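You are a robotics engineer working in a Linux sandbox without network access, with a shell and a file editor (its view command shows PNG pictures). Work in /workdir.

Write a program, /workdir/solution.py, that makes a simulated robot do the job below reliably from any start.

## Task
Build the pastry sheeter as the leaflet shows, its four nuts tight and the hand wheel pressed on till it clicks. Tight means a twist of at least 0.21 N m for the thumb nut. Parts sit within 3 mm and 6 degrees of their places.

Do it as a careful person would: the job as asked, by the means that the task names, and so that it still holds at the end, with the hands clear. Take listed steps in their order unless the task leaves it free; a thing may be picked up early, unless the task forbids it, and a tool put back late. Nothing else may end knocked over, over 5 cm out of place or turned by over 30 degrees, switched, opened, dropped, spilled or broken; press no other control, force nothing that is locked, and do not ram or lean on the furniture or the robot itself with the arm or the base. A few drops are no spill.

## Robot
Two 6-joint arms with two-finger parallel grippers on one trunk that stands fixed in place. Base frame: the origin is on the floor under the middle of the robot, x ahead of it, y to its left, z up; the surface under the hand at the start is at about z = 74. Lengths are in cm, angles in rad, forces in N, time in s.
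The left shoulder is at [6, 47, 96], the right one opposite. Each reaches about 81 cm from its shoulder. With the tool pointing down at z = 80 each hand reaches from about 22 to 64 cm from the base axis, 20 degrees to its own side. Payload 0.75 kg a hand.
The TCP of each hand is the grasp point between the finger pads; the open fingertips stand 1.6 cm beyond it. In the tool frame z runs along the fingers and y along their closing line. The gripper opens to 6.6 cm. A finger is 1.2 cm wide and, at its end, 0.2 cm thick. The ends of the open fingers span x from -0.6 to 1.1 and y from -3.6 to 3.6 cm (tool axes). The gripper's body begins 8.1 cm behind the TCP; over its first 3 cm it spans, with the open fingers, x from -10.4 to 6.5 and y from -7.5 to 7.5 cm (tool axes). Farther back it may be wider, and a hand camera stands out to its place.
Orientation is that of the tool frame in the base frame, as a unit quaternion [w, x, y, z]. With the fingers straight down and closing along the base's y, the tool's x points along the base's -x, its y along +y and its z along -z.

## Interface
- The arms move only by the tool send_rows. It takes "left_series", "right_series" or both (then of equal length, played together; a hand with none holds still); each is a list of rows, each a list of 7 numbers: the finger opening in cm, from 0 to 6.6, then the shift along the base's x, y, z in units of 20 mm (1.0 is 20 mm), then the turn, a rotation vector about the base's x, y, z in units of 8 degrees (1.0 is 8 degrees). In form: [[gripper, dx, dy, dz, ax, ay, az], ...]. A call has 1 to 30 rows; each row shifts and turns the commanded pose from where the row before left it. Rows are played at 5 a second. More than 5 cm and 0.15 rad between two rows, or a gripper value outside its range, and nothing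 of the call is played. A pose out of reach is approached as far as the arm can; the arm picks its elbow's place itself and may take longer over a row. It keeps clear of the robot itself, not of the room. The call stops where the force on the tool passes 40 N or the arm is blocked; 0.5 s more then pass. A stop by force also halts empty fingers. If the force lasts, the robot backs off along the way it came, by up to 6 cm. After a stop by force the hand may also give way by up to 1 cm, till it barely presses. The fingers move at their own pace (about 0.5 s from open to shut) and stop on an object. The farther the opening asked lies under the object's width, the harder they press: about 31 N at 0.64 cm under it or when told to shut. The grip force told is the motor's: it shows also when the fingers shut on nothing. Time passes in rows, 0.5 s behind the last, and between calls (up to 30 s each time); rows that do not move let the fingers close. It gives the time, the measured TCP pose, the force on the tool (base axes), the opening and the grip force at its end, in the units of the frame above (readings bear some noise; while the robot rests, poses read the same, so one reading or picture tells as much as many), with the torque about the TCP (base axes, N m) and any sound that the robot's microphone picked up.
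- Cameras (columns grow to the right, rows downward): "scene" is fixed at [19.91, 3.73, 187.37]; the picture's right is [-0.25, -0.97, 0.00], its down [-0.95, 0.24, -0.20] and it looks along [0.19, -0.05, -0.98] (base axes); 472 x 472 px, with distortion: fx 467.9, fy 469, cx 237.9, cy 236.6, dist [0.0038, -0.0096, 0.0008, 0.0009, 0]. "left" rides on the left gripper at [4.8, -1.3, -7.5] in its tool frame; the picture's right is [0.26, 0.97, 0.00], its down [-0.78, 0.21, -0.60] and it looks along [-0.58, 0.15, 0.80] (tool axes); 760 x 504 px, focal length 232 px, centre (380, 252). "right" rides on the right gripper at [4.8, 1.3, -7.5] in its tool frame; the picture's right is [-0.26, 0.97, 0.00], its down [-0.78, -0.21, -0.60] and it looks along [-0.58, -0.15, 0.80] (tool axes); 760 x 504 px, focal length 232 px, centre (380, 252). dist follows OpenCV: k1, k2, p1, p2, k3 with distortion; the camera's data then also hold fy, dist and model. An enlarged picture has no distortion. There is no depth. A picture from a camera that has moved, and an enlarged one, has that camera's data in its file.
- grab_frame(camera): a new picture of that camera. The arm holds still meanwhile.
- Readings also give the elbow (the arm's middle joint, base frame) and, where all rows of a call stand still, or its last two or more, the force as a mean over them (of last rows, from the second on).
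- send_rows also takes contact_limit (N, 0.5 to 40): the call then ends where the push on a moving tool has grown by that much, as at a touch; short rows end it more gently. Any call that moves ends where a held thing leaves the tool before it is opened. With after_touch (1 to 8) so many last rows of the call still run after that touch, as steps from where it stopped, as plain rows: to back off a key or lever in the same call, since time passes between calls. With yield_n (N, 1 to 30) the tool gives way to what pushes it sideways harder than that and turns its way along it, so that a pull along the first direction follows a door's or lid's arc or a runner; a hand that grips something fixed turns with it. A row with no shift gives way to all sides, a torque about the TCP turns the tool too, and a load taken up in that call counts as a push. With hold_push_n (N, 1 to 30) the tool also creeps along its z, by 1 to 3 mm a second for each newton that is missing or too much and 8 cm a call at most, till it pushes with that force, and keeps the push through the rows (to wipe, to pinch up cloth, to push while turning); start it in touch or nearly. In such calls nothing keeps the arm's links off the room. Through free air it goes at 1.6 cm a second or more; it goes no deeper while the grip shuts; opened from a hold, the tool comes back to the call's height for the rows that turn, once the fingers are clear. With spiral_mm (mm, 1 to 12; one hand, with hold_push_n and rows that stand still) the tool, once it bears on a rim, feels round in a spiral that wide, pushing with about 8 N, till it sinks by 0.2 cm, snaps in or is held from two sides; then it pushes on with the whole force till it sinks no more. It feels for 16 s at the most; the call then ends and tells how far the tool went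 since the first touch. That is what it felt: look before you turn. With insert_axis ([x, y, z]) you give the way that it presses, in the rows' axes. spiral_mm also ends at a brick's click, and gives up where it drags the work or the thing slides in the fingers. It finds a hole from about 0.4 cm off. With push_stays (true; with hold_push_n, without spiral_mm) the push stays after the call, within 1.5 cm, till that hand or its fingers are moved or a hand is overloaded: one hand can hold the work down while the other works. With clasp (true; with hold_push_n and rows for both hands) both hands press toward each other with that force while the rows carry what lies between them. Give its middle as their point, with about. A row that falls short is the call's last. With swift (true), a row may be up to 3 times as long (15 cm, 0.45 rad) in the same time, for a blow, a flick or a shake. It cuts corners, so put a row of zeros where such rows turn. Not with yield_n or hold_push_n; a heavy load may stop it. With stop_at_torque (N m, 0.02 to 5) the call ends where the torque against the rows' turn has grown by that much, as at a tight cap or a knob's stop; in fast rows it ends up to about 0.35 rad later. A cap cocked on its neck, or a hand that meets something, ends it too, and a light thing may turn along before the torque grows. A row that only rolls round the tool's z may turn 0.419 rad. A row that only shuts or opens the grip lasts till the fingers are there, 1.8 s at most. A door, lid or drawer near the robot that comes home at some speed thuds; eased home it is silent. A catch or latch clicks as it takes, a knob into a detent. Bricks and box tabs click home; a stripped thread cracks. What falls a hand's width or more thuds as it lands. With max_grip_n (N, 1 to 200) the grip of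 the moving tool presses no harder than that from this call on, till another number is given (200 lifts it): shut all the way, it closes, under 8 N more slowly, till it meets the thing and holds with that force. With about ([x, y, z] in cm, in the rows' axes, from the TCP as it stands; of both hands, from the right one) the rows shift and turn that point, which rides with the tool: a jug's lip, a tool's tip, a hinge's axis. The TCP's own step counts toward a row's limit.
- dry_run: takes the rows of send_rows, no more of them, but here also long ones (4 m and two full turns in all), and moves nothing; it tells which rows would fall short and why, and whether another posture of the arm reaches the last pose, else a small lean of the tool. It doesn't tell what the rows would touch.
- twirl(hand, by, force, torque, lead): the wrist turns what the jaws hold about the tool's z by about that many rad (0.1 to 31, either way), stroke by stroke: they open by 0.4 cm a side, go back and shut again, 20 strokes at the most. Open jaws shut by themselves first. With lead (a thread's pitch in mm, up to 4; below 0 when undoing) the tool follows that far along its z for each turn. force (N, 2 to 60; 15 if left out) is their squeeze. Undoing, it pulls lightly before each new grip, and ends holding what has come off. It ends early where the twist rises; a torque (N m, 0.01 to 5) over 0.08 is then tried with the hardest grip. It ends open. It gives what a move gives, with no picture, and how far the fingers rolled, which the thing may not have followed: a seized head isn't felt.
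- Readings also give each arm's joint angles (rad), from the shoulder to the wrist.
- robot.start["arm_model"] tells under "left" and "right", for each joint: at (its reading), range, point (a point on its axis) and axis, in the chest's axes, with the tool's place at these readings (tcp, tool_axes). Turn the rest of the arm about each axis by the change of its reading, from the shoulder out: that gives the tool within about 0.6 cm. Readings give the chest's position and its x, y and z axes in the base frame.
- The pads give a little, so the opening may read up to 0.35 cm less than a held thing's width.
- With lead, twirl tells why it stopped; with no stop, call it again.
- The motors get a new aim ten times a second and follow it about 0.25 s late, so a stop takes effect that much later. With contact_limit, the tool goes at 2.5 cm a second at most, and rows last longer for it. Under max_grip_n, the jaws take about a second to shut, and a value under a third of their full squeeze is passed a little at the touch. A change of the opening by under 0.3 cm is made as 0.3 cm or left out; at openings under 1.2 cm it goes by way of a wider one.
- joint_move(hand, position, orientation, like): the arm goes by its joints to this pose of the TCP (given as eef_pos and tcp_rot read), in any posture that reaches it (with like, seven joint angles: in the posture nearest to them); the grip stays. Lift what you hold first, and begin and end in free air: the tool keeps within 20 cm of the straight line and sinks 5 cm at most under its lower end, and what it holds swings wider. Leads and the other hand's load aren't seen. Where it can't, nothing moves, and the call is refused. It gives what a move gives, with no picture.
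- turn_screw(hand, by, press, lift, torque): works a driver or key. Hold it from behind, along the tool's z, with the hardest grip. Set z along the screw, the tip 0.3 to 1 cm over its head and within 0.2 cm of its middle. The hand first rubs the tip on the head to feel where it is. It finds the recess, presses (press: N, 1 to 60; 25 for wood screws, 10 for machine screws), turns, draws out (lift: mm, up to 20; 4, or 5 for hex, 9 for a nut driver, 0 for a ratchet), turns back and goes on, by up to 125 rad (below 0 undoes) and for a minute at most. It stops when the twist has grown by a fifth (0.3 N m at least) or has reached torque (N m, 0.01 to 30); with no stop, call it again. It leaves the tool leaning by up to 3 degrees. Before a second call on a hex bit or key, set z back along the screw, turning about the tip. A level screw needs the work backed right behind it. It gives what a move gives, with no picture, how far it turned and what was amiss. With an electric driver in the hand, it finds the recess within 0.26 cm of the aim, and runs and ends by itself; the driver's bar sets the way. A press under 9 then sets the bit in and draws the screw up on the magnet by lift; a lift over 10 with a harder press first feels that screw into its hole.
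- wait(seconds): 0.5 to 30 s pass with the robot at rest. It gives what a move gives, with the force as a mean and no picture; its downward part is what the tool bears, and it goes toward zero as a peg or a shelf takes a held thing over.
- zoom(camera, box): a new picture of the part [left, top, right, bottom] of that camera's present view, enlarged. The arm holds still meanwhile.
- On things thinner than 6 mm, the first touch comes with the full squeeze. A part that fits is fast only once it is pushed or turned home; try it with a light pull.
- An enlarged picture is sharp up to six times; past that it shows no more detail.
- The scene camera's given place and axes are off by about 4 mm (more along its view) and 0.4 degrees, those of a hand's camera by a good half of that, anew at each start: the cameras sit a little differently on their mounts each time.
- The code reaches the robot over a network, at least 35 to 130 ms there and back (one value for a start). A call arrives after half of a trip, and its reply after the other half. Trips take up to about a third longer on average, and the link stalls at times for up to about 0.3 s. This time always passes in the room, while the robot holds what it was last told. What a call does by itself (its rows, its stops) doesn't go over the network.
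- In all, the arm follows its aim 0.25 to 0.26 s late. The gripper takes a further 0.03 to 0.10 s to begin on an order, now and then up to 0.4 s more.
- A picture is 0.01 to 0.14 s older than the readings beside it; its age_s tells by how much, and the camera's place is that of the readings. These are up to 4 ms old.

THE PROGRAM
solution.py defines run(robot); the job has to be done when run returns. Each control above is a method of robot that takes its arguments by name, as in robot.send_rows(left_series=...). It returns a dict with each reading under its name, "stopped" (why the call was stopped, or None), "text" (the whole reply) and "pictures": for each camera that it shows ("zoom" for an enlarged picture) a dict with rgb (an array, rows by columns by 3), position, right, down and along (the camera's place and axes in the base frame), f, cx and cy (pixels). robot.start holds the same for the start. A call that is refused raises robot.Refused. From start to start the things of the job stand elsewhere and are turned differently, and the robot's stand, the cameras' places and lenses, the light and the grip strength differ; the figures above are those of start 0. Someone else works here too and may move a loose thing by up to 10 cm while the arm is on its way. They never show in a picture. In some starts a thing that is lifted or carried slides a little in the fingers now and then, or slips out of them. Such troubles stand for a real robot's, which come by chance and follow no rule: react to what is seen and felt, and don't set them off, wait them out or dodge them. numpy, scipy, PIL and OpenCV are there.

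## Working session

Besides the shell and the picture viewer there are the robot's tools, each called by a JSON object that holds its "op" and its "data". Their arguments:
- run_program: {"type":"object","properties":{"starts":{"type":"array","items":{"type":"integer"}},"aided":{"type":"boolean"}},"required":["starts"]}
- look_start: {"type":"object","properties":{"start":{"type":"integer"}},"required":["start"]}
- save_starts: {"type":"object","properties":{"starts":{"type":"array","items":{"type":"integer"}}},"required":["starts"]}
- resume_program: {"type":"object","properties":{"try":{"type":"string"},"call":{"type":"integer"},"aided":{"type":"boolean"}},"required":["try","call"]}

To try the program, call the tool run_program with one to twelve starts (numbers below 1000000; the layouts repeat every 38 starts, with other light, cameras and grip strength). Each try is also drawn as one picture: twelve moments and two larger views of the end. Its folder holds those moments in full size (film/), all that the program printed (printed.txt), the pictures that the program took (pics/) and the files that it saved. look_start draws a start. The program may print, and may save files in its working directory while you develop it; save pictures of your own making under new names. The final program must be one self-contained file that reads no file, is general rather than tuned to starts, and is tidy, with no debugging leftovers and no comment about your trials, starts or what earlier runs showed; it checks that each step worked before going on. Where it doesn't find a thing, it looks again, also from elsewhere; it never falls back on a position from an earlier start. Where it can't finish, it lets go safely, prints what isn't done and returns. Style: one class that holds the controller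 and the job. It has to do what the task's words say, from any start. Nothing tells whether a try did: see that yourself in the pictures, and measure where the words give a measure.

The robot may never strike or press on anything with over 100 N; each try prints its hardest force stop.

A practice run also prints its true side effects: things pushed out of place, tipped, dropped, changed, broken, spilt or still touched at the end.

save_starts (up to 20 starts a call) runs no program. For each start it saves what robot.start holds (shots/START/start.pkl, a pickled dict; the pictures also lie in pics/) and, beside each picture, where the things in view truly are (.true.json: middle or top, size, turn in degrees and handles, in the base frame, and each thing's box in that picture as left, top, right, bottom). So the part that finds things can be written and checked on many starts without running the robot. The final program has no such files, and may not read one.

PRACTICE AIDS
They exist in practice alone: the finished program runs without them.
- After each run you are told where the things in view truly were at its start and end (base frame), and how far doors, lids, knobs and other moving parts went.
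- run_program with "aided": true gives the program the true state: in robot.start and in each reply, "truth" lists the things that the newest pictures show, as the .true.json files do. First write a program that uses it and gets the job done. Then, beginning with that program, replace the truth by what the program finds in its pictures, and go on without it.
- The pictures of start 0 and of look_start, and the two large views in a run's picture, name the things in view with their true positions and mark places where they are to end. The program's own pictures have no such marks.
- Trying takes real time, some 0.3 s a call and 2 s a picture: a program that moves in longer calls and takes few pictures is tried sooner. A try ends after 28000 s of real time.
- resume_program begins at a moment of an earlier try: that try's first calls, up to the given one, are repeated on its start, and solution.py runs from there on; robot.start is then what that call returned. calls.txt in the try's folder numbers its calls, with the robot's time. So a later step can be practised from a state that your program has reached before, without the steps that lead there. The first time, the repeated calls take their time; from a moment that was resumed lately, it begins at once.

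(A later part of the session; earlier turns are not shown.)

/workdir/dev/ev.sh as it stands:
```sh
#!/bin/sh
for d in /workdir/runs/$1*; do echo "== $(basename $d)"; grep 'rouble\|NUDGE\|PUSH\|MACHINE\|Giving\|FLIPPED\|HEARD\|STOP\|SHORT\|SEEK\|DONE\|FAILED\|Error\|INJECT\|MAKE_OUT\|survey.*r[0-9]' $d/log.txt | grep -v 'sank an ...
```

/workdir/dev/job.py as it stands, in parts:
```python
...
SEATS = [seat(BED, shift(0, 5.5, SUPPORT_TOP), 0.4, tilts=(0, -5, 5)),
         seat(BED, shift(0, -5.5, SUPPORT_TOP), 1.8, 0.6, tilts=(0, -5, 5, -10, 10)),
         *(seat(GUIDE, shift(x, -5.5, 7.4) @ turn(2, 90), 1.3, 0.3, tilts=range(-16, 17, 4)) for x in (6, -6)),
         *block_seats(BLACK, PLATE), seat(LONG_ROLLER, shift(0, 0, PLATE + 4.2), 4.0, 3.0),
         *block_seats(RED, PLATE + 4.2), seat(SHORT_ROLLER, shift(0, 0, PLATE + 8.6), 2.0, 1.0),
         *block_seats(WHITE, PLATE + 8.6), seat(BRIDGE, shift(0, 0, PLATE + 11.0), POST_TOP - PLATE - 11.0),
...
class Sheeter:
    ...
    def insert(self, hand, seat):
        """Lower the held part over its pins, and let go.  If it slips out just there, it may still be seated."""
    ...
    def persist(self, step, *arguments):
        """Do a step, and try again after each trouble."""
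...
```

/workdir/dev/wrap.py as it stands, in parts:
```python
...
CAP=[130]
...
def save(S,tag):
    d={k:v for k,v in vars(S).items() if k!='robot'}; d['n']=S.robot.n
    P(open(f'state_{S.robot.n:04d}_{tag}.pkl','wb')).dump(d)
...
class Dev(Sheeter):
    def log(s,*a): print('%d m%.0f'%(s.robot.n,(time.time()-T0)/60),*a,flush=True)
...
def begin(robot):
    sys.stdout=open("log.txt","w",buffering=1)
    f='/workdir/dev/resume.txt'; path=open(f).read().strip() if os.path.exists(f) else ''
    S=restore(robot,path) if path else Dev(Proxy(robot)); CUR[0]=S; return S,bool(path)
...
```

```bash
cd /workdir && cat src/b_sheeter.py; cat dev/mock.py
```

```text
# ---------------------------------------------------------------- the sheeter

PLATE, SUPPORT_TOP, THREAD_FOOT, POST_TOP = 1.3, 6.9, 12.9, 14.25
THREAD_LENGTH, PITCH = 0.75, 0.125
FINE_LEANS = range(-50, 51, 5)
POSTS = list(product((8.8, -8.8), (2.8, -2.8)))


def sheeter_base():
    """The base; its feed side, with the long pegs, is towards -y and its hand wheel towards +x."""
    pieces = [box((-10.95, 10.95), (-8.95, 8.95), (0, PLATE))]
    for x, y in POSTS:
        pieces += [rod((x, y, 0), 2, 0.395, (PLATE, POST_TOP - 0.1), (0, 0)), ring((x, y, POST_TOP), 2, 0.29)]
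    for x, (y, top) in product((6.0, -6.0), ((-5.5, 8.7), (5.5, 7.3))):
        pieces.append(box((x - 0.67, x + 0.67), (y - 2.47, y + 2.47), (PLATE, SUPPORT_TOP - 0.03)))
        for peg in (y - 1.5, y + 1.5):
            pieces += [rod((x, peg, 0), 2, 0.29, (SUPPORT_TOP, top - 0.1), (0, 0), 2),
                       ring((x, peg, top), 2, 0.22, weight=2)]
    return join(*pieces)


def hand_wheel():
    return join(rod((0, 0, 0), 2, 3.6, (0, 0.78)), ring((0, 0, 0), 2, 0.63),
                rod((0, 0, 0), 2, 1.2, (0.78, 2.8), (None, 0)), ring((0, 0, 3.0), 2, 1.0),
                rod((2.7, 0, 0), 2, 0.7, (0.78, 4.8), (None, 0), 2), ring((2.7, 0, 5.1), 2, 0.4))


def thumb_nut():
    return join(rod((0, 0, 0), 2, 1.385, (0.51, 1.5), (1.365, 1.353)), ring((0, 0, 1.5), 2, 0.48, weight=2),
                rod((0, 0, 0), 2, 0.78, (0, 0.51), (None, 0), 0.3), ring((0, 0, 0), 2, 0.46))


def grasps(points, width, yaws=(0, 180), leans=range(-50, 51, 10), heft=0.1):
    """Tool poses in a part's frame that put the pads on the points, leaning about the closing line."""
    return [Record(pose=shift(*point) @ turn(2, yaw) @ turn(1, lean) @ FINGERS_DOWN @ shift(*-PAD), width=width,
                   cost=heft * point[0] ** 2, square=None, final=True, sink=0.0)
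            for point, yaw, lean in product(points, yaws, leans)]


def fingertip_level(tool, opening):
    return carry(tool, gripper(opening).corners[-64:])[:, 2].min()


def askew(holds, tilts=range(-24, 25, 8), yaws=range(-42, 43, 14)):
    """Grasps that meet a part at an angle.  They reach farther, but only serve to bring it nearer."""
    turned = []
    for grasp, tilt, yaw in product(holds, tilts, yaws):
        pad, angle = carry(grasp.pose, PAD[None])[0], np.radians(np.hypot(tilt, yaw))
        slant = to_pose(np.r_[np.radians(tilt) * np.cross(grasp.pose[:3, 1], UP), pad])
        pose = slant @ turn(2, yaw) @ shift(*-pad) @ grasp.pose
        width = round(min(grasp.width / np.cos(angle) + 2 * np.tan(angle), WIDEST), 1)
        rise = min(fingertip_level(grasp.pose, width), 0.3) - fingertip_level(pose, min(width + 1.2, WIDEST))
        if angle and rise < 0.9:
            turned.append(Record(pose=lifted(pose, max(rise, 0)), width=width, square=grasp.pose, final=False,
                                 cost=grasp.cost + 2 + (tilt / 10) ** 2 + abs(yaw) / 12, sink=0.0))
    return turned


def lying(shape, roll, pitch=0):
    """The pose in which a shape rests with its middle over the origin, rolled about its length or stood on end."""
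    turned = turn(1, pitch) @ turn(0, roll)
    corners = carry(turned, shape.corners)
    return shift(*-corners[:16, :2].mean(0), -corners[:, 2].min()) @ turned


def fallen(stance, holds):
    """Grasps, given for a part as it lies in a stance, that only serve to set it down anew."""
    back = inverse(stance)
    return [Record(**{**vars(grasp), "pose": back @ grasp.pose, "final": False,
                      "square": None if grasp.square is None else back @ grasp.square}) for grasp in holds]


def kind(name, shape, colour, holds, count=2, alike=turn(2, [0, 180]), headings=(0,), rests=((0,),), rescues=(),
         stand=None, mass=0.05, flip=None, sure=0.44):
    """A kind of part.

    alike are the turns that leave it the same; headings and flip leave only its outline the same.  Its first stance
    is the one in which it is laid out; rescues are further grasps for when it has fallen.  A close fit is trusted
    from the score sure on.
    """
    stances = [shift(0, 0, -stand.corners[:, 2].min())] if stand else []
    return Record(name=name, shape=shape, colour=colour, grasps=holds, count=count, alike=alike, headings=headings,
                  stances=stances + [lying(shape, *rest) for rest in rests], rescues=list(rescues), stand=stand,
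                  mass=mass, flip=flip, sure=sure)


def block_kind(colour, height, grooves):
    shape = bearing_block(height, grooves)
    points = [(x, 0, height - 1.0) for x in (-3.2, -1.6, 0, 1.6, 3.2)]
    holds = grasps(points, 2.0, leans=FINE_LEANS) + askew(grasps(points[1:4:2], 2.0))
    across = grasps([(x, 0, 1.3) for x in (-3, -1.6, 1.6, 3)], height)
    across += askew(grasps([(0, 0, 1.3)], height), (-14, 0, 14), (-14, 0, 14))
    rests = [(0,), (90,), (0, 90)] + [(-90,), (180,)] * (len(grooves) == 1)
    return kind(colour + " block", shape, colour, holds, rests=rests, flip=lying(shape, 180) if len(grooves) == 1 else None,
                rescues=fallen(lying(shape, 90), across) + fallen(lying(shape, 180), holds))


def roller_kind(name, stub):
    cradle = join(*(slab((x - 0.7, x + 0.7), (-3.8, 3.8), (-3.0, 0.8)) for x in (8.4, -8.4)))
    ends = (0,) if stub > 9.8 else (0, 180)
    alike = np.array([turn(2, end) @ turn(0, roll) for end in ends for roll in range(0, 360, 10)])
    holds = grasps([(x, 0, 0.25) for x in (-3, -1.5, 0, 1.5, 3)], 4.0, heft=0.4)
    return kind(name, roller(stub), "steel", holds, 1, alike, stand=cradle, mass=0.3,
                flip=turn(2, 180) if stub > 9.8 else None, sure=0.4)


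def bed_kind():
    """A bed that lies flat on the table is pinched with the fingertips sunk down to the table."""
    holds = grasps([(x, 0, 0.35) for x in (-6, -5.25, -4.5, -3, -1.5, 0, 1.5, 3, 4.5, 5.25, 6)], 5.8, heft=0.25)
    for grasp in grasps([(x, 0, 0) for x in (-1.5, 0, 1.5)], 5.8, heft=0.5):
        pose = lifted(grasp.pose, 0.4 - fingertip_level(grasp.pose, 5.8))
        holds.append(Record(**{**vars(grasp), "pose": pose, "sink": 0.4, "cost": grasp.cost + 3 + 20 * pose[0, 2] ** 2}))
    rack = join(slab((-4.8, 4.8), (-4.5, 4.5), (-1.15, -0.7)),
                *(slab((x - 0.7, x + 0.7), (-4.5, 4.5), (-1.15, 0)) for x in (4, -4)))
    return kind("dough bed", drilled((14.8, 5.8, 0.5), list(product((6, -6), (1.5, -1.5))), 0.38), "steel", holds,
                stand=rack, mass=0.1, sure=0.52)


def guide_kind():
    shape = drilled((5.4, 1.4, 1.8), [(1.5, 0), (-1.5, 0)], 0.38)
    ends = grasps([(0, 0, 1.2)], 5.4, (90, 270), FINE_LEANS)
    holds = grasps([(x, 0, 1.2) for x in (-2, -1, 0, 1, 2)], 1.4, leans=FINE_LEANS) + ends
    holds += askew(grasps([(0, 0, 1.2)], 1.4, leans=FINE_LEANS), yaws=range(-56, 57, 14))
    across = grasps([(0, 0, 1.15)], 1.8)
    rescues = across + askew(across) + grasps([(0, -0.35, 1.15)], 5.4, (90, 270))
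    return kind("dough guide", shape, "yellow", holds, rests=[(0,), (90,)], rescues=fallen(lying(shape, 90), rescues))


def wheel_kind():
    rescues = [grasp for stance in turn(0, 90) @ turn(2, np.arange(-225, 46, 30))
               for grasp in fallen(stance, grasps([(0, -0.39, 2.8)], 0.78, leans=(-30, 0, 30)))]
    holds = grasps([(0, 0, 2.0)], 2.35, range(0, 360, 15))
    holds += askew(grasps([(0, 0, 2.1)], 2.35, range(0, 360, 30)), (-20, -10, 10, 20), (0,))
    holds += fallen(np.eye(4), grasps([(2.7, 0, 3.9)], 1.4, range(0, 360, 20), heft=0.8))
    return kind("hand wheel", hand_wheel(), "black", holds, 1, turn(2, [0]), range(0, 360, 12), [(0,), (180,)], rescues,
                mass=0.1, sure=0.36)


def nut_kind():
    shape, holds = thumb_nut(), grasps([(0, 0, 1.15)], 2.75, (0,), FINE_LEANS)
    rescues = (fallen(lying(shape, 180), holds) + fallen(lying(shape, 0, 90), grasps([(0, 0, 1.4)], 2.75))
               + fallen(lying(shape, 90), grasps([(0, 0.25, 1.4)], 1.5)))
    return kind("thumb nut", shape, "yellow", holds, 4, turn(2, np.arange(0, 360, 15)), rests=[(0,), (90,), (180,)],
                rescues=rescues, mass=0.0, flip=shift(0, 0, 2.01) @ turn(0, 180))


BASE = kind("base", sheeter_base(), "green", [], 1, turn(2, [0]), (0, 180))
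BRIDGE = kind("bridge plate", join(drilled((20.0, 8.0, 0.6), POSTS, 0.48), box((-3.9, 3.9), (-0.75, 0.75), (0.6, 3.0))),
              "green", grasps([(x, 0, 1.8) for x in (-2.4, -1.2, 0, 1.2, 2.4)], 1.5, heft=0.4), 1, mass=0.2)
BED, GUIDE, WHEEL, NUT = bed_kind(), guide_kind(), wheel_kind(), nut_kind()
LONG_ROLLER, SHORT_ROLLER = roller_kind("long-axle roller", 12.8), roller_kind("short-axle roller", 9.8)
BLACK, RED, WHITE = block_kind("black", 4.2, [4.2]), block_kind("red", 4.4, [0, 4.4]), block_kind("white", 2.4, [0])
KINDS = (BASE, BRIDGE, BED, LONG_ROLLER, SHORT_ROLLER, WHEEL, RED, BLACK, WHITE, GUIDE, NUT)


def seat(part, pose, entry, fall=0.0, way=UP, free=None, tilts=(0,)):
    """A part's place on the base.

    It meets its pins entry before it and may be let go up to fall before it.  Where the arm does not reach otherwise,
    it may be set on the pins at one of the tilts, and then rights itself.
    """
    turns = part.alike if free is None else free
    slants = shift(0, 0, 0.15) @ turn(0, tilts) @ shift(0, 0, -0.15)
    return Record(kind=part, pose=pose, entry=entry, fall=fall, way=np.array(way, float),
                  poses=(pose @ slants[:, None] @ turns).reshape(-1, 4, 4), tilts=np.repeat(np.abs(tilts), len(turns)))


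def block_seats(part, level):
    return [seat(part, shift(x, 0, level) @ turn(2, 90), POST_TOP - level, min(4.0, THREAD_FOOT - level - 0.6))
            for x in (8.8, -8.8)]


SEATS = [seat(BED, shift(0, 5.5, SUPPORT_TOP), 0.4, tilts=(0, -5, 5)),
         seat(BED, shift(0, -5.5, SUPPORT_TOP), 1.8, 0.6, tilts=(0, -5, 5, -10, 10)),
         *(seat(GUIDE, shift(x, -5.5, 7.4) @ turn(2, 90), 1.3, 0.3, tilts=range(-16, 17, 4)) for x in (6, -6)),
         *block_seats(BLACK, PLATE), seat(LONG_ROLLER, shift(0, 0, PLATE + 4.2), 4.0, 3.0),
         *block_seats(RED, PLATE + 4.2), seat(SHORT_ROLLER, shift(0, 0, PLATE + 8.6), 2.0, 1.0),
         *block_seats(WHITE, PLATE + 8.6), seat(BRIDGE, shift(0, 0, PLATE + 11.0), POST_TOP - PLATE - 11.0),
         *(seat(NUT, shift(x, y, THREAD_FOOT + THREAD_LENGTH), 0.6) for x, y in POSTS),
         seat(WHEEL, shift(10.8, 0, PLATE + 4.2) @ turn(1, 90), 2.0, way=(1, 0, 0),
              free=turn(2, np.arange(0, 360, 15)))]
from tplan import *
import job
job.joint_play=lambda *a:(np.zeros(6),np.zeros(6))
def nm(k): return k.name[:2]+k.name.split()[-1][:2]
def desc(g):
    z=g.pose[:3,2]; return '%+.1f/%+.0f%s'%(carry(g.pose,PAD[None])[0,0],np.degrees(np.arcsin(np.clip(z[0] if abs(z[1])<.05 else np.hypot(*z[:2]),-1,1))),('*' if abs(g.pose[0,1])>.7 else '')+('' if g.final else '~'))
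class Mock(Sheeter):
    def joints(s,h): return h.aim.copy()
    def width(s,h): return h.grasp.width if h.part else h.opening
    def send(s,h,aims,**k):
        A=np.array(aims); d=joints_for(h.side,tool_at(h.side,A))[1]; s.dmax=max(s.dmax,d.max()); s.calls+=(len(A)+29)//30; s.rows+=len(A)
        if (A<JOINT_LIMITS[0]-.25).any() or (A>JOINT_LIMITS[1]+.12).any(): s.out.append('LIM%s'%np.flatnonzero(((A<JOINT_LIMITS[0]-.25)|(A>JOINT_LIMITS[1]+.12)).any(0)))
        h.aim=A[-1]
    def seek(s,h,way,force=6): s.reading={'text':'heard: snap'}
    def grips(s,*a): return True
    def sight(s,h,part,span): part.unsure=False
    def feel(s,h):
        g=h.grasp
        if g.square is not None and SQUARE: h.grasp=Record(**{**vars(g),'pose':g.square})
        h.grasp.cost=0.0; h.part.pose=s.tool(h)@inverse(h.grasp.pose)
    def sight_base(s,*a): return Record(pose=s.base,score=1,seen=200)
    def check_seated(s,*a): pass
    def survey(s):
        for h in s.hands: s.park(h)
    def search(s,k): pass
    def lose(s,part,why): raise RuntimeError(why+" (%.0f,%.0f)"%tuple(part.pose[:2,3]))
    def take_command(s,*a): pass
    def pick(s,h,part,pose,g):
        s.out.append('%s%s%s'%('>A' if s.holder(part) else '',h.side[0],desc(g))); super().pick(h,part,pose,g)
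    def set_down(s,h,spot,*a,**k): s.out.append('>T(%.0f,%.0f%s)'%(*spot.pose[:2,3],'' if spot.pose[2,2]>.9 else ' r%.0f'%np.degrees(np.arccos(spot.pose[2,2])))); super().set_down(h,spot,*a,**k)
    def nudge(s,part):
        a=part.pose[:2,3]; super().nudge(part); s.out.append('NUDGE(%.0f,%.0f)+(%.0f,%.0f)'%(*a,*(part.pose[:2,3]-a))); part.doubt=0.0; s.cost=max(s.cost,40)
    def line_up(s,h,seat):
        t,f=super().line_up(h,seat); z=(t@inverse(h.grasp.pose))[:3,2]@(s.base@seat.pose)[:3,2]
        if z<.999 and (seat.kind is BED or seat.kind is GUIDE): s.out.append('tilt%.0f'%np.degrees(np.arccos(z)))
        return t,f
    def plan(s,*a,**k):
        p=super().plan(*a,**k)
        if p: s.cost=max(s.cost,p.cost); VERB and s.out.append('[%.0f]'%p.cost)
        return p
    def tighten(s,nut):
        foot=shift(*nut.pose[:2,3],TABLE+THREAD_FOOT); world=join(*(moved(sh,T) for sh,T in s.standing() if T is not nut.pose))
        st=max((best_stroke(h,foot,world) for h in s.hands),key=lambda x:x.worth)
        if not st.worth: raise RuntimeError('no stroke')
        lean=np.degrees(np.arccos(-st.grasp[2,2]))
        if lean>15 or st.arc<1: s.out.append('STROKE%.0f/%.1f'%(lean,st.arc)); s.cost=max(s.cost,15)
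        nut.fast=True
SQUARE=True; import os; VERB=os.environ.get('VERB')
def make(n):
    S=load(n%100); rng=np.random.default_rng(n); S.__class__=Mock
    for h in S.hands:
        h.offsets=np.radians(rng.normal(size=6)*(.4,.4,.4,2.3,2.3,2.3))*(n>=100); h.aim=S.posture(h,S.parking(h))
    for p in S.parts: p.fast=False; p.relays=0; p.stray=False
    small=[p for p in S.parts if p.kind.stand is None and p.kind is not BRIDGE]
    kinds=[k for k in (NUT,WHEEL,GUIDE,BLACK,RED,WHITE) for _ in range(k.count-sum(p.kind is k for p in S.parts))]
    if n>=100:
        for i in rng.choice(len(small),4,replace=False): S.forget(small[i]); kinds.append(small[i].kind)
    for k in kinds:
        P=S.free_spots(k,np.eye(4)); d=np.min([length((P[:,:3,3]-x)[:,:2],axis=1) for x in SHOULDER.values()],0)
        P=P[(d<69)&(P[:,0,3]>25)&(P[:,1,3]<S.base[1,3]+20)&(P[:,1,3]>S.base[1,3]-45)]
        S.parts.append(Record(kind=k,pose=P[rng.integers(len(P))]@turn(2,rng.uniform(-5,5)),seat=None,doubt=0.0,unsure=False,stray=False,fast=False,relays=0))
    S.calls=S.rows=0; return S
def step(S,name,f,*a):
    S.out=[]; S.cost=0; S.dmax=0; t=time.time(); ok=True
    try: f(*a)
    except RuntimeError as e:
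        S.out.append('FAIL '+str(e)[:40]); ok=False
        for h in S.hands: h.part=h.grasp=None; h.aim=S.posture(h,S.parking(h))
    t=time.time()-t
    if not ok or '@' in name or S.cost>SHOW or S.dmax>59.3 or t>15 or any(x.startswith('LIM') for x in S.out): S.lines.append('%s c%.0f %s%s%s'%(name,S.cost,' '.join(S.out[:9]+S.out[9:][-1:]),' d%.1f'%S.dmax if S.dmax>58.9 else '',' %.0fs'%t if t>8 else ''))
    return ok
import os
FALL=float(os.environ.get('FALL',0)); SHOW=float(os.environ.get('SHOW',18))
def simulate(n):
    rng=np.random.default_rng(n+7); S=make(n); S.lines=[]; t0=time.time(); good=step(S,'ahead',S.fetch_ahead)
    for i,seat in enumerate(SEATS):
        tag=''
        if FALL and rng.random()<FALL:
            p=next(p for p in S.loose() if p.kind is seat.kind); St=p.kind.stances[len(p.kind.stances)>1:]; st=St[rng.integers(len(St))]
            o=p.pose[:2,3]; S.forget(p); P=S.free_spots(p.kind,st); S.parts.append(p); P=P[np.argsort(length(P[:,:2,3]-o-rng.normal(size=2)*4,axis=1))[:60]]
            p.pose=P[rng.integers(len(P))]; p.stray=p.unsure=True
            if p.kind is WHEEL: p.pose=resting_poses(WHEEL,p.pose[:3,3],0,height_map(sketch()))[30+rng.integers(30)]
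            tag='@r%.0f(%.0f,%.0f)'%(np.degrees(np.arccos(st[2,2])),*p.pose[:2,3])
        if not step(S,'%d%s'%(i,nm(seat.kind))+tag,S.complete,seat):
            good=False; p=S.part_on(seat) or next(p for p in S.parts if p.kind is seat.kind and not p.seat); p.seat=seat; p.pose=S.base@seat.pose
    import resource; return '%d %s %.0fs %dM (%.0f,%.0f)%.0f: %s'%(n,'ok' if good else 'BAD',time.time()-t0,resource.getrusage(0).ru_maxrss//1024,*S.base[:2,3],np.degrees(np.arctan2(*S.base[1::-1,0])),' | '.join(S.lines))
if __name__=='__main__':
    from multiprocessing import Pool
    cv2.setNumThreads(1)
    ns=[n for a in sys.argv[1:] for n in (range(int(a.split('-')[0]),int(a.split('-')[-1])+1))]
    with Pool(int(os.environ.get("NP",2))) as P:
        for l in P.imap(simulate,ns): print(l,flush=True)
```

```bash
cd /workdir && cat > dev/main_quick.py <<'EOF'
import os; os.environ['OMP_NUM_THREADS']=os.environ['OPENBLAS_NUM_THREADS']='1'
import sys; sys.path.insert(0,'/workdir/dev')
from wrap import *
CAP[0]=40
def run(robot):
    s,resumed=begin(robot)
    try:
        s.persist(s.get_ready); s.persist(s.fetch_ahead)
        for seat in SEATS[:13]+SEATS[17:]+SEATS[13:17]: s.persist(s.mount,seat)
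        save(s,'end'); s.log('DONE cpu %.0f'%time.process_time())
    except Exception: traceback.print_exc(file=sys.stdout); s.log('FAILED cpu %.0f'%time.process_time())
EOF
cp dev/main_quick.py solution.py; ls dev/resume.txt dev/keepviews; export OMP_NUM_THREADS=1 OPENBLAS_NUM_THREADS=1; cd dev && SHOW=25 python3 mock.py 21 24; df -h /workdir | tail -1
```

```text
21 ok 27s 117M (40,-5)-85: 
24 ok 29s 119M (47,-4)-88: 3dogu c31 l+0.0/+46~ >T(47,36) l+0.0/-15
/dev/vda        252G  7.4G   74G  10% /
ls: cannot access 'dev/resume.txt': No such file or directory
ls: cannot access 'dev/keepviews': No such file or directory
```

{"op": "run_program", "data": {"starts": [21,24,26,27]}}

```text
start 21: the program ran to its end; ended at 862 s after 603 calls; force stops 0; side effects: none; picture: runs/045_start21/film.png
truly, at the start (base frame, cm): sheeter base middle [40.1, -5.3, 81.1], turned -85.0 degrees; black bearing block middle [30.8, -23.5, 76.1], turned -97.0 degrees; black bearing block middle [30.4, -29.1, 76.1], turned -95.0 degrees; red bearing block middle [25.3, -33.2, 76.2], turned -93.0 degrees; red bearing block middle [30.4, -37.1, 76.2], turned -88.0 degrees; white bearing block middle [31.4, -41.6, 75.2], turned -84.0 degrees; white bearing block middle [31.4, -46.4, 75.2], turned -86.0 degrees; long-axle roller middle [27.2, 22.0, 77.0], turned -174.0 degrees; short-axle roller middle [34.6, 24.3, 77.0], turned -174.0 degrees; steel dough bed middle [44.7, 21.1, 75.4], turned -102.0 degrees; yellow dough guide middle [55.5, -1.0, 74.9], turned -150.0 degrees; steel dough bed middle [53.5, 19.3, 75.4], turned -102.0 degrees; yellow dough guide middle [56.8, -13.5, 74.9], turned -104.0 degrees; bridge plate middle [43.0, -35.8, 75.5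], turned -91.0 degrees; thumb nut middle [24.8, 0.9, 74.7], turned -121.0 degrees; thumb nut middle [26.3, -4.4, 74.7], turned -84.0 degrees
truly, at the end (base frame, cm): sheeter base middle [40.1, -5.3, 81.1], turned -85.0 degrees; black bearing block middle [41.0, -14.0, 77.5], turned -85.0 degrees; black bearing block middle [39.4, 3.6, 77.5], turned 95.0 degrees; red bearing block middle [39.3, 3.6, 81.8], turned 95.0 degrees; white bearing block middle [39.4, 3.6, 85.2], turned 95.0 degrees; long-axle roller middle [40.3, -6.6, 79.6], turned -175.0 degrees; short-axle roller middle [40.2, -5.2, 84.0], turned 5.0 degrees; steel dough bed middle [34.6, -5.8, 81.2], turned 95.0 degrees; yellow dough guide middle [34.2, 0.3, 82.4], turned -85.0 degrees; steel dough bed middle [45.6, -4.7, 81.2], turned -85.0 degrees; bridge plate middle [40.2, -5.2, 87.9], turned 95.0 degrees; thumb nut middle [42.2, 3.7, 88.5], turned -25.0 degrees; thumb nut middle [38.1, -14.3, 88.5], turned 42.0 degrees; thumb nut middle [43.7, -13.8, 88.5], turned 167.0 degrees; thumb nut middle [36.6, 3.3, 88.5], turned -149.0 degrees; hand wheel middle [41.4, -18.4, 79.6], turned 5.0 degrees

start 24: the program ran to its end; ended at 1965 s after 768 calls; force stops 0; side effects: none; picture: runs/045_start24/film.png
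truly, at the start (base frame, cm): sheeter base middle [47.2, -4.5, 81.1], turned -88.0 degrees; black bearing block middle [62.0, -18.2, 76.1], turned -38.0 degrees; black bearing block middle [30.9, -23.4, 76.1], turned -91.0 degrees; red bearing block middle [31.4, -28.4, 76.2], turned -94.0 degrees; red bearing block middle [32.2, -33.3, 76.2], turned -89.0 degrees; white bearing block middle [62.0, -30.5, 75.2], turned 146.0 degrees; white bearing block middle [32.7, -39.7, 75.2], turned -51.0 degrees; long-axle roller middle [32.4, 23.8, 77.0], turned -177.0 degrees; short-axle roller middle [39.9, 25.7, 77.0], turned -177.0 degrees; steel dough bed middle [50.9, 27.6, 75.4], turned -80.0 degrees; yellow dough guide middle [60.5, 2.8, 74.9], turned -21.0 degrees; steel dough bed middle [59.7, 29.3, 75.4], turned -80.0 degrees; yellow dough guide middle [60.7, -41.8, 74.9], turned 28.0 degrees; bridge plate middle [44.6, -29.7, 75.5], turned -97.0 degrees; thumb nut middle [43.9, 11.5, 74.7], turned -81.0 degrees; thumb nut middle [34.4, 8.2, 74.7], turned 176.0 degrees
truly, at the end (base frame, cm): sheeter base middle [47.2, -4.5, 81.1], turned -88.0 degrees; black bearing block middle [46.9, 4.3, 77.5], turned -88.0 degrees; black bearing block middle [47.4, -13.3, 77.5], turned -89.0 degrees; red bearing block middle [31.4, -28.4, 76.2], turned -94.0 degrees; red bearing block middle [32.2, -33.3, 76.2], turned -89.0 degrees; white bearing block middle [62.0, -30.5, 75.2], turned 146.0 degrees; white bearing block middle [32.7, -39.7, 75.2], turned -51.0 degrees; long-axle roller middle [32.4, 23.8, 77.0], turned -177.0 degrees; short-axle roller middle [39.9, 25.7, 77.0], turned -177.0 degrees; steel dough bed middle [52.7, -4.4, 81.2], turned -88.0 degrees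; yellow dough guide middle [41.5, 1.4, 82.4], turned 91.0 degrees; steel dough bed middle [41.8, -4.7, 81.2], turned -88.0 degrees; yellow dough guide middle [41.8, -10.7, 82.4], turned -89.0 degrees; bridge plate middle [44.6, -29.7, 75.5], turned -97.0 degrees; thumb nut middle [43.9, 11.5, 74.7], turned -81.0 degrees; thumb nut middle [34.4, 8.2, 74.7], turned 176.0 degrees

start 26: the program ran to its end; ended at 1043 s after 742 calls; force stops 0; side effects: none; picture: runs/045_start26/film.png
truly, at the start (base frame, cm): sheeter base middle [43.1, 5.4, 81.1], turned -88.0 degrees; black bearing block middle [29.2, -12.1, 76.1], turned -83.0 degrees; black bearing block middle [28.6, -18.4, 76.1], turned -92.0 degrees; red bearing block middle [25.3, -22.5, 76.2], turned -87.0 degrees; red bearing block middle [25.4, -27.5, 76.2], turned -101.0 degrees; white bearing block middle [28.2, -32.4, 75.2], turned -83.0 degrees; white bearing block middle [26.4, -37.6, 75.2], turned -102.0 degrees; long-axle roller middle [26.0, 30.5, 77.0], turned 170.0 degrees; short-axle roller middle [33.8, 30.6, 77.0], turned 170.0 degrees; steel dough bed middle [45.2, 31.6, 75.4], turned -91.0 degrees; yellow dough guide middle [58.7, -5.7, 74.9], turned 15.0 degrees; steel dough bed middle [54.2, 31.4, 75.4], turned -91.0 degrees; yellow dough guide middle [43.5, -10.4, 74.9], turned -105.0 degrees; bridge plate middle [39.0, -25.4, 75.5], turned -91.0 degrees; thumb nut middle [25.5, 8.7, 74.7], turned -125.0 degrees; thumb nut middle [28.7, 1.5, 74.7], turned -136.0 degrees
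truly, at the end (base frame, cm): sheeter base middle [43.1, 5.4, 81.1], turned -88.0 degrees; black bearing block middle [43.4, -3.3, 77.5], turned -88.0 degrees; black bearing block middle [42.8, 14.3, 77.5], turned -88.0 degrees; red bearing block middle [43.4, -3.3, 81.8], turned 92.0 degrees; red bearing block middle [42.9, 14.3, 81.8], turned -88.0 degrees; white bearing block middle [43.4, -3.3, 85.2], turned 92.0 degrees; white bearing block middle [42.9, 14.3, 85.2], turned -88.0 degrees; long-axle roller middle [43.2, 4.1, 79.6], turned -178.0 degrees; short-axle roller middle [43.2, 5.3, 84.0], turned 2.0 degrees; steel dough bed middle [48.7, 5.5, 81.2], turned 92.0 degrees; yellow dough guide middle [37.4, 11.3, 82.4], turned -89.0 degrees; steel dough bed middle [37.6, 5.2, 81.2], turned -88.0 degrees; yellow dough guide middle [37.7, -0.7, 82.4], turned 90.0 degrees; bridge plate middle [43.1, 5.5, 87.9], turned 92.0 degrees; thumb nut middle [45.6, 14.3, 88.5], turned 33.0 degrees; thumb nut middle [46.2, -3.3, 88.5], turned -88.0 degrees

start 27: the program ran to its end; ended at 955 s after 661 calls; force stops 2, the hardest at 40 N; side effects: none; picture: runs/045_start27/film.png
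truly, at the start (base frame, cm): sheeter base middle [42.0, 7.5, 81.1], turned -90.0 degrees; black bearing block middle [26.3, 10.7, 76.1], turned -64.0 degrees; black bearing block middle [28.9, -13.9, 76.1], turned -107.0 degrees; red bearing block middle [42.2, -7.9, 76.2], turned -108.0 degrees; red bearing block middle [28.9, -22.9, 76.2], turned 102.0 degrees; white bearing block middle [31.2, -28.0, 75.2], turned -87.0 degrees; white bearing block middle [31.3, -33.1, 75.2], turned -86.0 degrees; long-axle roller middle [27.0, 37.5, 77.0], turned -175.0 degrees; short-axle roller middle [34.5, 39.6, 77.0], turned -175.0 degrees; steel dough bed middle [44.6, 33.3, 75.4], turned -90.0 degrees; yellow dough guide middle [57.5, 4.1, 74.9], turned 1.0 degrees; steel dough bed middle [53.6, 33.4, 75.4], turned -90.0 degrees; yellow dough guide middle [53.1, -8.9, 74.9], turned -116.0 degrees; bridge plate middle [42.8, -22.4, 75.5], turned -101.0 degrees; thumb nut middle [42.1, 22.3, 74.7], turned -152.0 degrees; thumb nut middle [23.3, -6.9, 74.7], turned -156.0 degrees
truly, at the end (base frame, cm): sheeter base middle [42.0, 7.5, 81.1], turned -90.0 degrees; black bearing block middle [42.1, 16.4, 77.5], turned -90.0 degrees; black bearing block middle [42.1, -1.3, 77.5], turned 90.0 degrees; red bearing block middle [42.0, 16.4, 81.8], turned 90.0 degrees; red bearing block middle [42.1, -1.3, 81.8], turned -90.0 degrees; white bearing block middle [42.1, -1.2, 85.2], turned 90.0 degrees; white bearing block middle [42.0, 16.4, 85.2], turned 90.0 degrees; long-axle roller middle [42.1, 6.2, 79.6], turned 0.0 degrees; short-axle roller middle [42.1, 7.5, 84.0], turned -180.0 degrees; steel dough bed middle [47.6, 7.5, 81.2], turned -90.0 degrees; yellow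 dough guide middle [36.4, 1.5, 82.4], turned -91.0 degrees; steel dough bed middle [36.5, 7.5, 81.2], turned 91.0 degrees; yellow dough guide middle [36.6, 13.5, 82.4], turned -92.0 degrees; bridge plate middle [42.0, 7.5, 87.9], turned -90.0 degrees; thumb nut middle [44.8, 16.3, 88.5], turned -122.0 degrees; thumb nut middle [39.2, -1.3, 88.5], turned 77.0 degrees
```

```bash
cd /workdir && dev/ev.sh 045 130 40
```

```text
== 045_start21
138 SEEK [ -1.3 0.2 -17.6] [ 0.1 -0.1 -0.2]
227 SEEK [ 0.1 -0.3 -69.5] [-0. 0.2 -0.1]
486 SEEK [-0.9 11. -1.3] [-0.3 0.2 -0.3]
487 SEEK [-0.2 11.9 2.4] [-0.6 0.8 1. ]
HEARD 488 heard: snap
488 SEEK thrust 30 [-1.2 1.2 0.4] [0. 0.2 0.4]
515 SEEK [-2.2 1. -7. ] [-0. 0.2 -0.3]
603 m21 DONE cpu 91
== 045_start24
128 SEEK [ -0.3 0.1 -17.7] [-0.3 -0.2 -0. ]
190 MAKE_OUT dough gui r3 sc 0.92= n 101 at [48. 15.5 73.9] up 1/89 1s
245 SEEK [ -2.2 -0.7 -86.7] [ 0.4 -1.1 0.1]
308 MAKE_OUT long-axle r9 sc 0.46 n 160 at [ 44.7 -66.6 73.4] up 2/88 8s
312 MAKE_OUT long-axle r9 sc 0.22 n 168 at [47.7 5.4 86.8] up 43/109 8s
314 MAKE_OUT long-axle r9 sc 0.28 n 125 at [47.9 -3.6 85.6] up 60/49 8s
316 MAKE_OUT long-axle r9 sc 0.34 n 141 at [62.9 -2.9 78.3] up 31/73 8s
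321 MAKE_OUT long-axle r9 sc 0.67= n 99 at [ 39.3 -62.1 77. ] up 1/89 8s
327 MAKE_OUT long-axle r3 sc 0.55 n 141 at [ 40.6 -60.2 78. ] up 0/90 2s
331 MAKE_OUT long-axle r3 sc 0.43 n 184 at [ 39.7 -61.1 78.4] up 2/88 2s
Trouble: the long-axle roller is not where it was
342 m12 survey loro(57,-34)?7r0
344 MAKE_OUT long-axle r9 sc 0.27 n 171 at [ 56.2 -25.6 77. ] up 35/73 7s
346 MAKE_OUT long-axle r9 sc 0.44 n 207 at [ 37.3 -63.7 76.8] up 14/78 8s
348 MAKE_OUT long-axle r9 sc 0.48 n 136 at [ 37.5 -60.3 78. ] up 6/96 8s
352 MAKE_OUT long-axle r9 sc 0.45 n 170 at [ 31.2 -62.5 78.1] up 46/68 8s
356 MAKE_OUT long-axle r3 sc 0.34 n 223 at [ 36.5 -61.1 78.2] up 8/98 2s
Trouble: the long-axle roller is not where it was
367 m14 survey loro(47,-63)?7r0
369 MAKE_OUT long-axle r9 sc 0.51 n 156 at [ 43.2 -63.4 79.7] up 1/91 7s
371 MAKE_OUT long-axle r9 sc 0.51 n 138 at [ 35.2 -63.1 79. ] up 32/87 7s
373 MAKE_OUT long-axle r9 sc 0.52= n 156 at [ 48.9 -64.9 75.5] up 2/92 8s
375 MAKE_OUT long-axle r3 sc 0.52 n 123 at [ 44.6 -66.6 78.2] up 3/87 2s
379 MAKE_OUT long-axle r3 sc 0.50 n 122 at [ 43.1 -64.6 78.8] up 0/90 2s
383 MAKE_OUT long-axle r3 sc 0.58 n 136 at [ 43.7 -64.8 78.6] up 1/89 2s
387 MAKE_OUT long-axle r3 sc 0.51 n 145 at [ 40. -66. 78.6] up 1/91 2s
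391 MAKE_OUT long-axle r3 sc 0.49 n 137 at [ 41.7 -67. 78.3] up 32/89 2s
395 MAKE_OUT long-axle r3 sc 0.48 n 119 at [ 40.4 -64.7 78.4] up 6/84 2s
399 MAKE_OUT long-axle r3 sc 0.56 n 142 at [ 42.4 -64.8 78.7] up 1/89 1s
403 MAKE_OUT long-axle r3 sc 0.52 n 144 at [ 39.5 -64.3 78.9] up 0/90 2s
407 MAKE_OUT long-axle r3 sc 0.52 n 133 at [ 41.2 -62.3 78. ] up 1/91 2s
411 MAKE_OUT long-axle r3 sc 0.40 n 219 at [ 44.6 -61.4 78.5] up 3/93 2s
Trouble: the long-axle roller is not where it was
422 m17 survey loro(47,-63)?7r0
424 MAKE_OUT long-axle r9 sc 0.45 n 139 at [ 41.6 -65.4 79.3] up 0/90 7s
426 MAKE_OUT long-axle r9 sc 0.47 n 145 at [ 36. -65.3 78.8] up 32/88 8s
428 MAKE_OUT long-axle r9 sc 0.61= n 168 at [ 47.9 -63.8 76.9] up 0/90 8s
430 MAKE_OUT long-axle r3 sc 0.55 n 134 at [ 44.4 -64.6 78.4] up 1/91 2s
434 MAKE_OUT long-axle r3 sc 0.48 n 141 at [ 40.2 -65.9 78.6] up 32/91 2s
438 MAKE_OUT long-axle r3 sc 0.57 n 145 at [ 42.1 -65. 78.6] up 1/91 2s
== 045_start26
178 MAKE_OUT dough gui r3 sc 0.74= n 135 at [30.3 12.5 73.8] up 0/90 1s
Trouble: the black block is not to be seen on its seat
307 MAKE_OUT black blo r9 sc 0.21 n 175 at [42.9 14.1 75.3] up 0/90 11s
311 MAKE_OUT black blo r9 sc 0.27 n 154 at [45.7 31.2 75.6] up 93/78 10s
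315 MAKE_OUT black blo r9 sc 0.22 n 98 at [42.8 14.1 75.3] up 0/90 11s
319 MAKE_OUT black blo r9 sc 0.30 n 223 at [66.1 21.1 78. ] up 90/174 10s
321 MAKE_OUT black blo r9 sc 0.24 n 137 at [63. -3.2 79.1] up 91/175 10s
323 MAKE_OUT black blo r9 sc 0.52 n 207 at [42.9 14.1 75.3] up 0/90 10s
Trouble: the white block is not where it was
526 m16 survey whbl(32,-10)r0
528 MAKE_OUT white blo r3 sc 0.91= n 142 at [ 31.4 -10.3 73.9] up 1/90 2s
607 SEEK [ 1.2 21.1 -0.1] [ 0. -0.3 0.2]
HEARD 608 heard: snap
608 SEEK thrust 20 [-0.4 1.2 0.7] [-0.3 -0.8 0.6]
738 SEEK [-0.2 1.9 -5.6] [ 0.1 -0. -0. ]
742 m23 DONE cpu 173
== 045_start27
139 MAKE_OUT dough gui r3 sc 0.81= n 136 at [44.3 45.8 73.8] up 1/91 1s
158 SEEK [ -1.8 0.4 -12.4] [ 0.1 -0.8 2.9]
STOP 228 row 2 (right hand): the force on the tool passed its limit at 40 N (the readings are from
228 SEEK [ 1.2 1. -38.2] [ 0.7 -1. -2.8]
257 SEEK [ -1.9 0.4 -49.2] [-0.6 -0.4 0.9]
323 SEEK [ -2.1 0.2 -71.2] [-0.1 -1.3 0.4]
541 SEEK [-0.3 8.8 -1.5] [-0.9 0.1 -0.8]
STOP 542 row 2 (right hand): the force on the tool passed its limit at 40 N (the readings are from
HEARD 542 heard: snap
542 SEEK [ 0.5 13.6 1.8] [-0.6 -0.3 0.1]
627 SEEK [-0.6 0.4 -4.9] [-0.3 0.5 -0.5]
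661 m24 DONE cpu 93
```

```bash
cd /workdir && head -8 runs/045_start24/log.txt | cut -c1-400; grep -n '^30[0-9]\|    30[0-9]\|    29[5-9]' runs/045_start24/log.txt | cut -c1-200; tail -5 runs/045_start24/log.txt | cut -c1-200; ls runs/045_start24 | head -40
```

```text
    16 sight_base base sc 0.53 n 1215 mm[ -8.9 -12.8  -1.8] deg[-0.4 -0.2 -1.2]
    20 sight_base base sc 0.56 n 735 mm[-2.7  2.7  3.5] deg[-0.3  0.4  0.2]
    24 sight_base base sc 0.57 n 1017 mm[ 0.5 -3.7 -1. ] deg[-0.6 -0.1  0.7]
    28 sight_base base sc 0.59 n 787 mm[0.7 0.1 0.6] deg[-0.1 -0.1 -0. ]
    32 sight_base base sc 0.59 n 883 mm[-0.3 -0.3 -0.5] deg[ 0.1  0.2 -0.2]
    36 sight_base base sc 0.65 n 950 mm[5.5 3.4 1.4] deg[ 2.8  0.2 -1.1]
    40 sight_base base sc 0.64 n 1287 mm[-3.3  1.6 -2.9] deg[-0.3 -0.2  0.1]
    44 sight_base base sc 0.52 n 696 mm[-3.9  0.  -2.9] deg[-0.3  0.8  0.8]
162:    296 settle 2 mm[1.2 0.2 1.1] deg[0.1 0.2 0.1]
163:    297 slide [-0.1  0.9 -3.9] F[-0.  3.  4.] d54.2
164:    298 slide [-0.3  0.  -3.8] F[ 2. -4.  4.] d54.0
165:    299 slide [ 0.1  1.  -2.8] F[ 0. -3.  6.] d53.4
166:    300 slide [ 0.4  0.8 -2.8] F[ 1. -1.  4.] d53.0
167:    301 slide [ 0.4  1.1 -1.2] F[ 2. -3.  4.] d52.9
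168:    304 check_seated black blo sc 0.64 n 84 mm[ 0.8  1.5 -2. ] deg[ 1.5 -0.4  0.3]
169:    308 search long-axle sc 0.27 n 254 mm[-25.6   5.8   3.7] deg[-0.   2.6  3.3]
170:    308 MAKE_OUT long-axle r9 sc 0.46 n 160 at [ 44.7 -66.6  73.4] up 2/88 8s
  File "/workdir/dev/wrap.py", line 11, in g
    if time.time()-T0>60*CAP[0]: print('FAILED time cap'); raise KeyError('cap')
                                                           ^^^^^^^^^^^^^^^^^^^^^
KeyError: 'cap'
768 m40 FAILED cpu 853
calls.txt
film
film.png
log.txt
moves.pkl
ov
pics
printed.txt
scene_0014.pkl
scene_0062.pkl
scene_0342.pkl
scene_0367.pkl
scene_0422.pkl
scene_0474.pkl
scene_0550.pkl
scene_0571.pkl
scene_0600.pkl
scene_0664.pkl
scene_0734.pkl
scene_0756.pkl
solution.py
state_0062_s0.pkl
state_0062_surveyed.pkl
state_0105_s1.pkl
state_0132_s2.pkl
state_0162_s3.pkl
state_0218_s4.pkl
state_0250_s5.pkl
state_0304_s6.pkl
state_0342_rec.pkl
state_0342_s6.pkl
state_0367_rec.pkl
state_0367_s6.pkl
state_0422_rec.pkl
state_0422_s6.pkl
state_0474_rec.pkl
state_0474_s6.pkl
state_0550_rec.pkl
state_0550_s6.pkl
state_0571_rec.pkl
```

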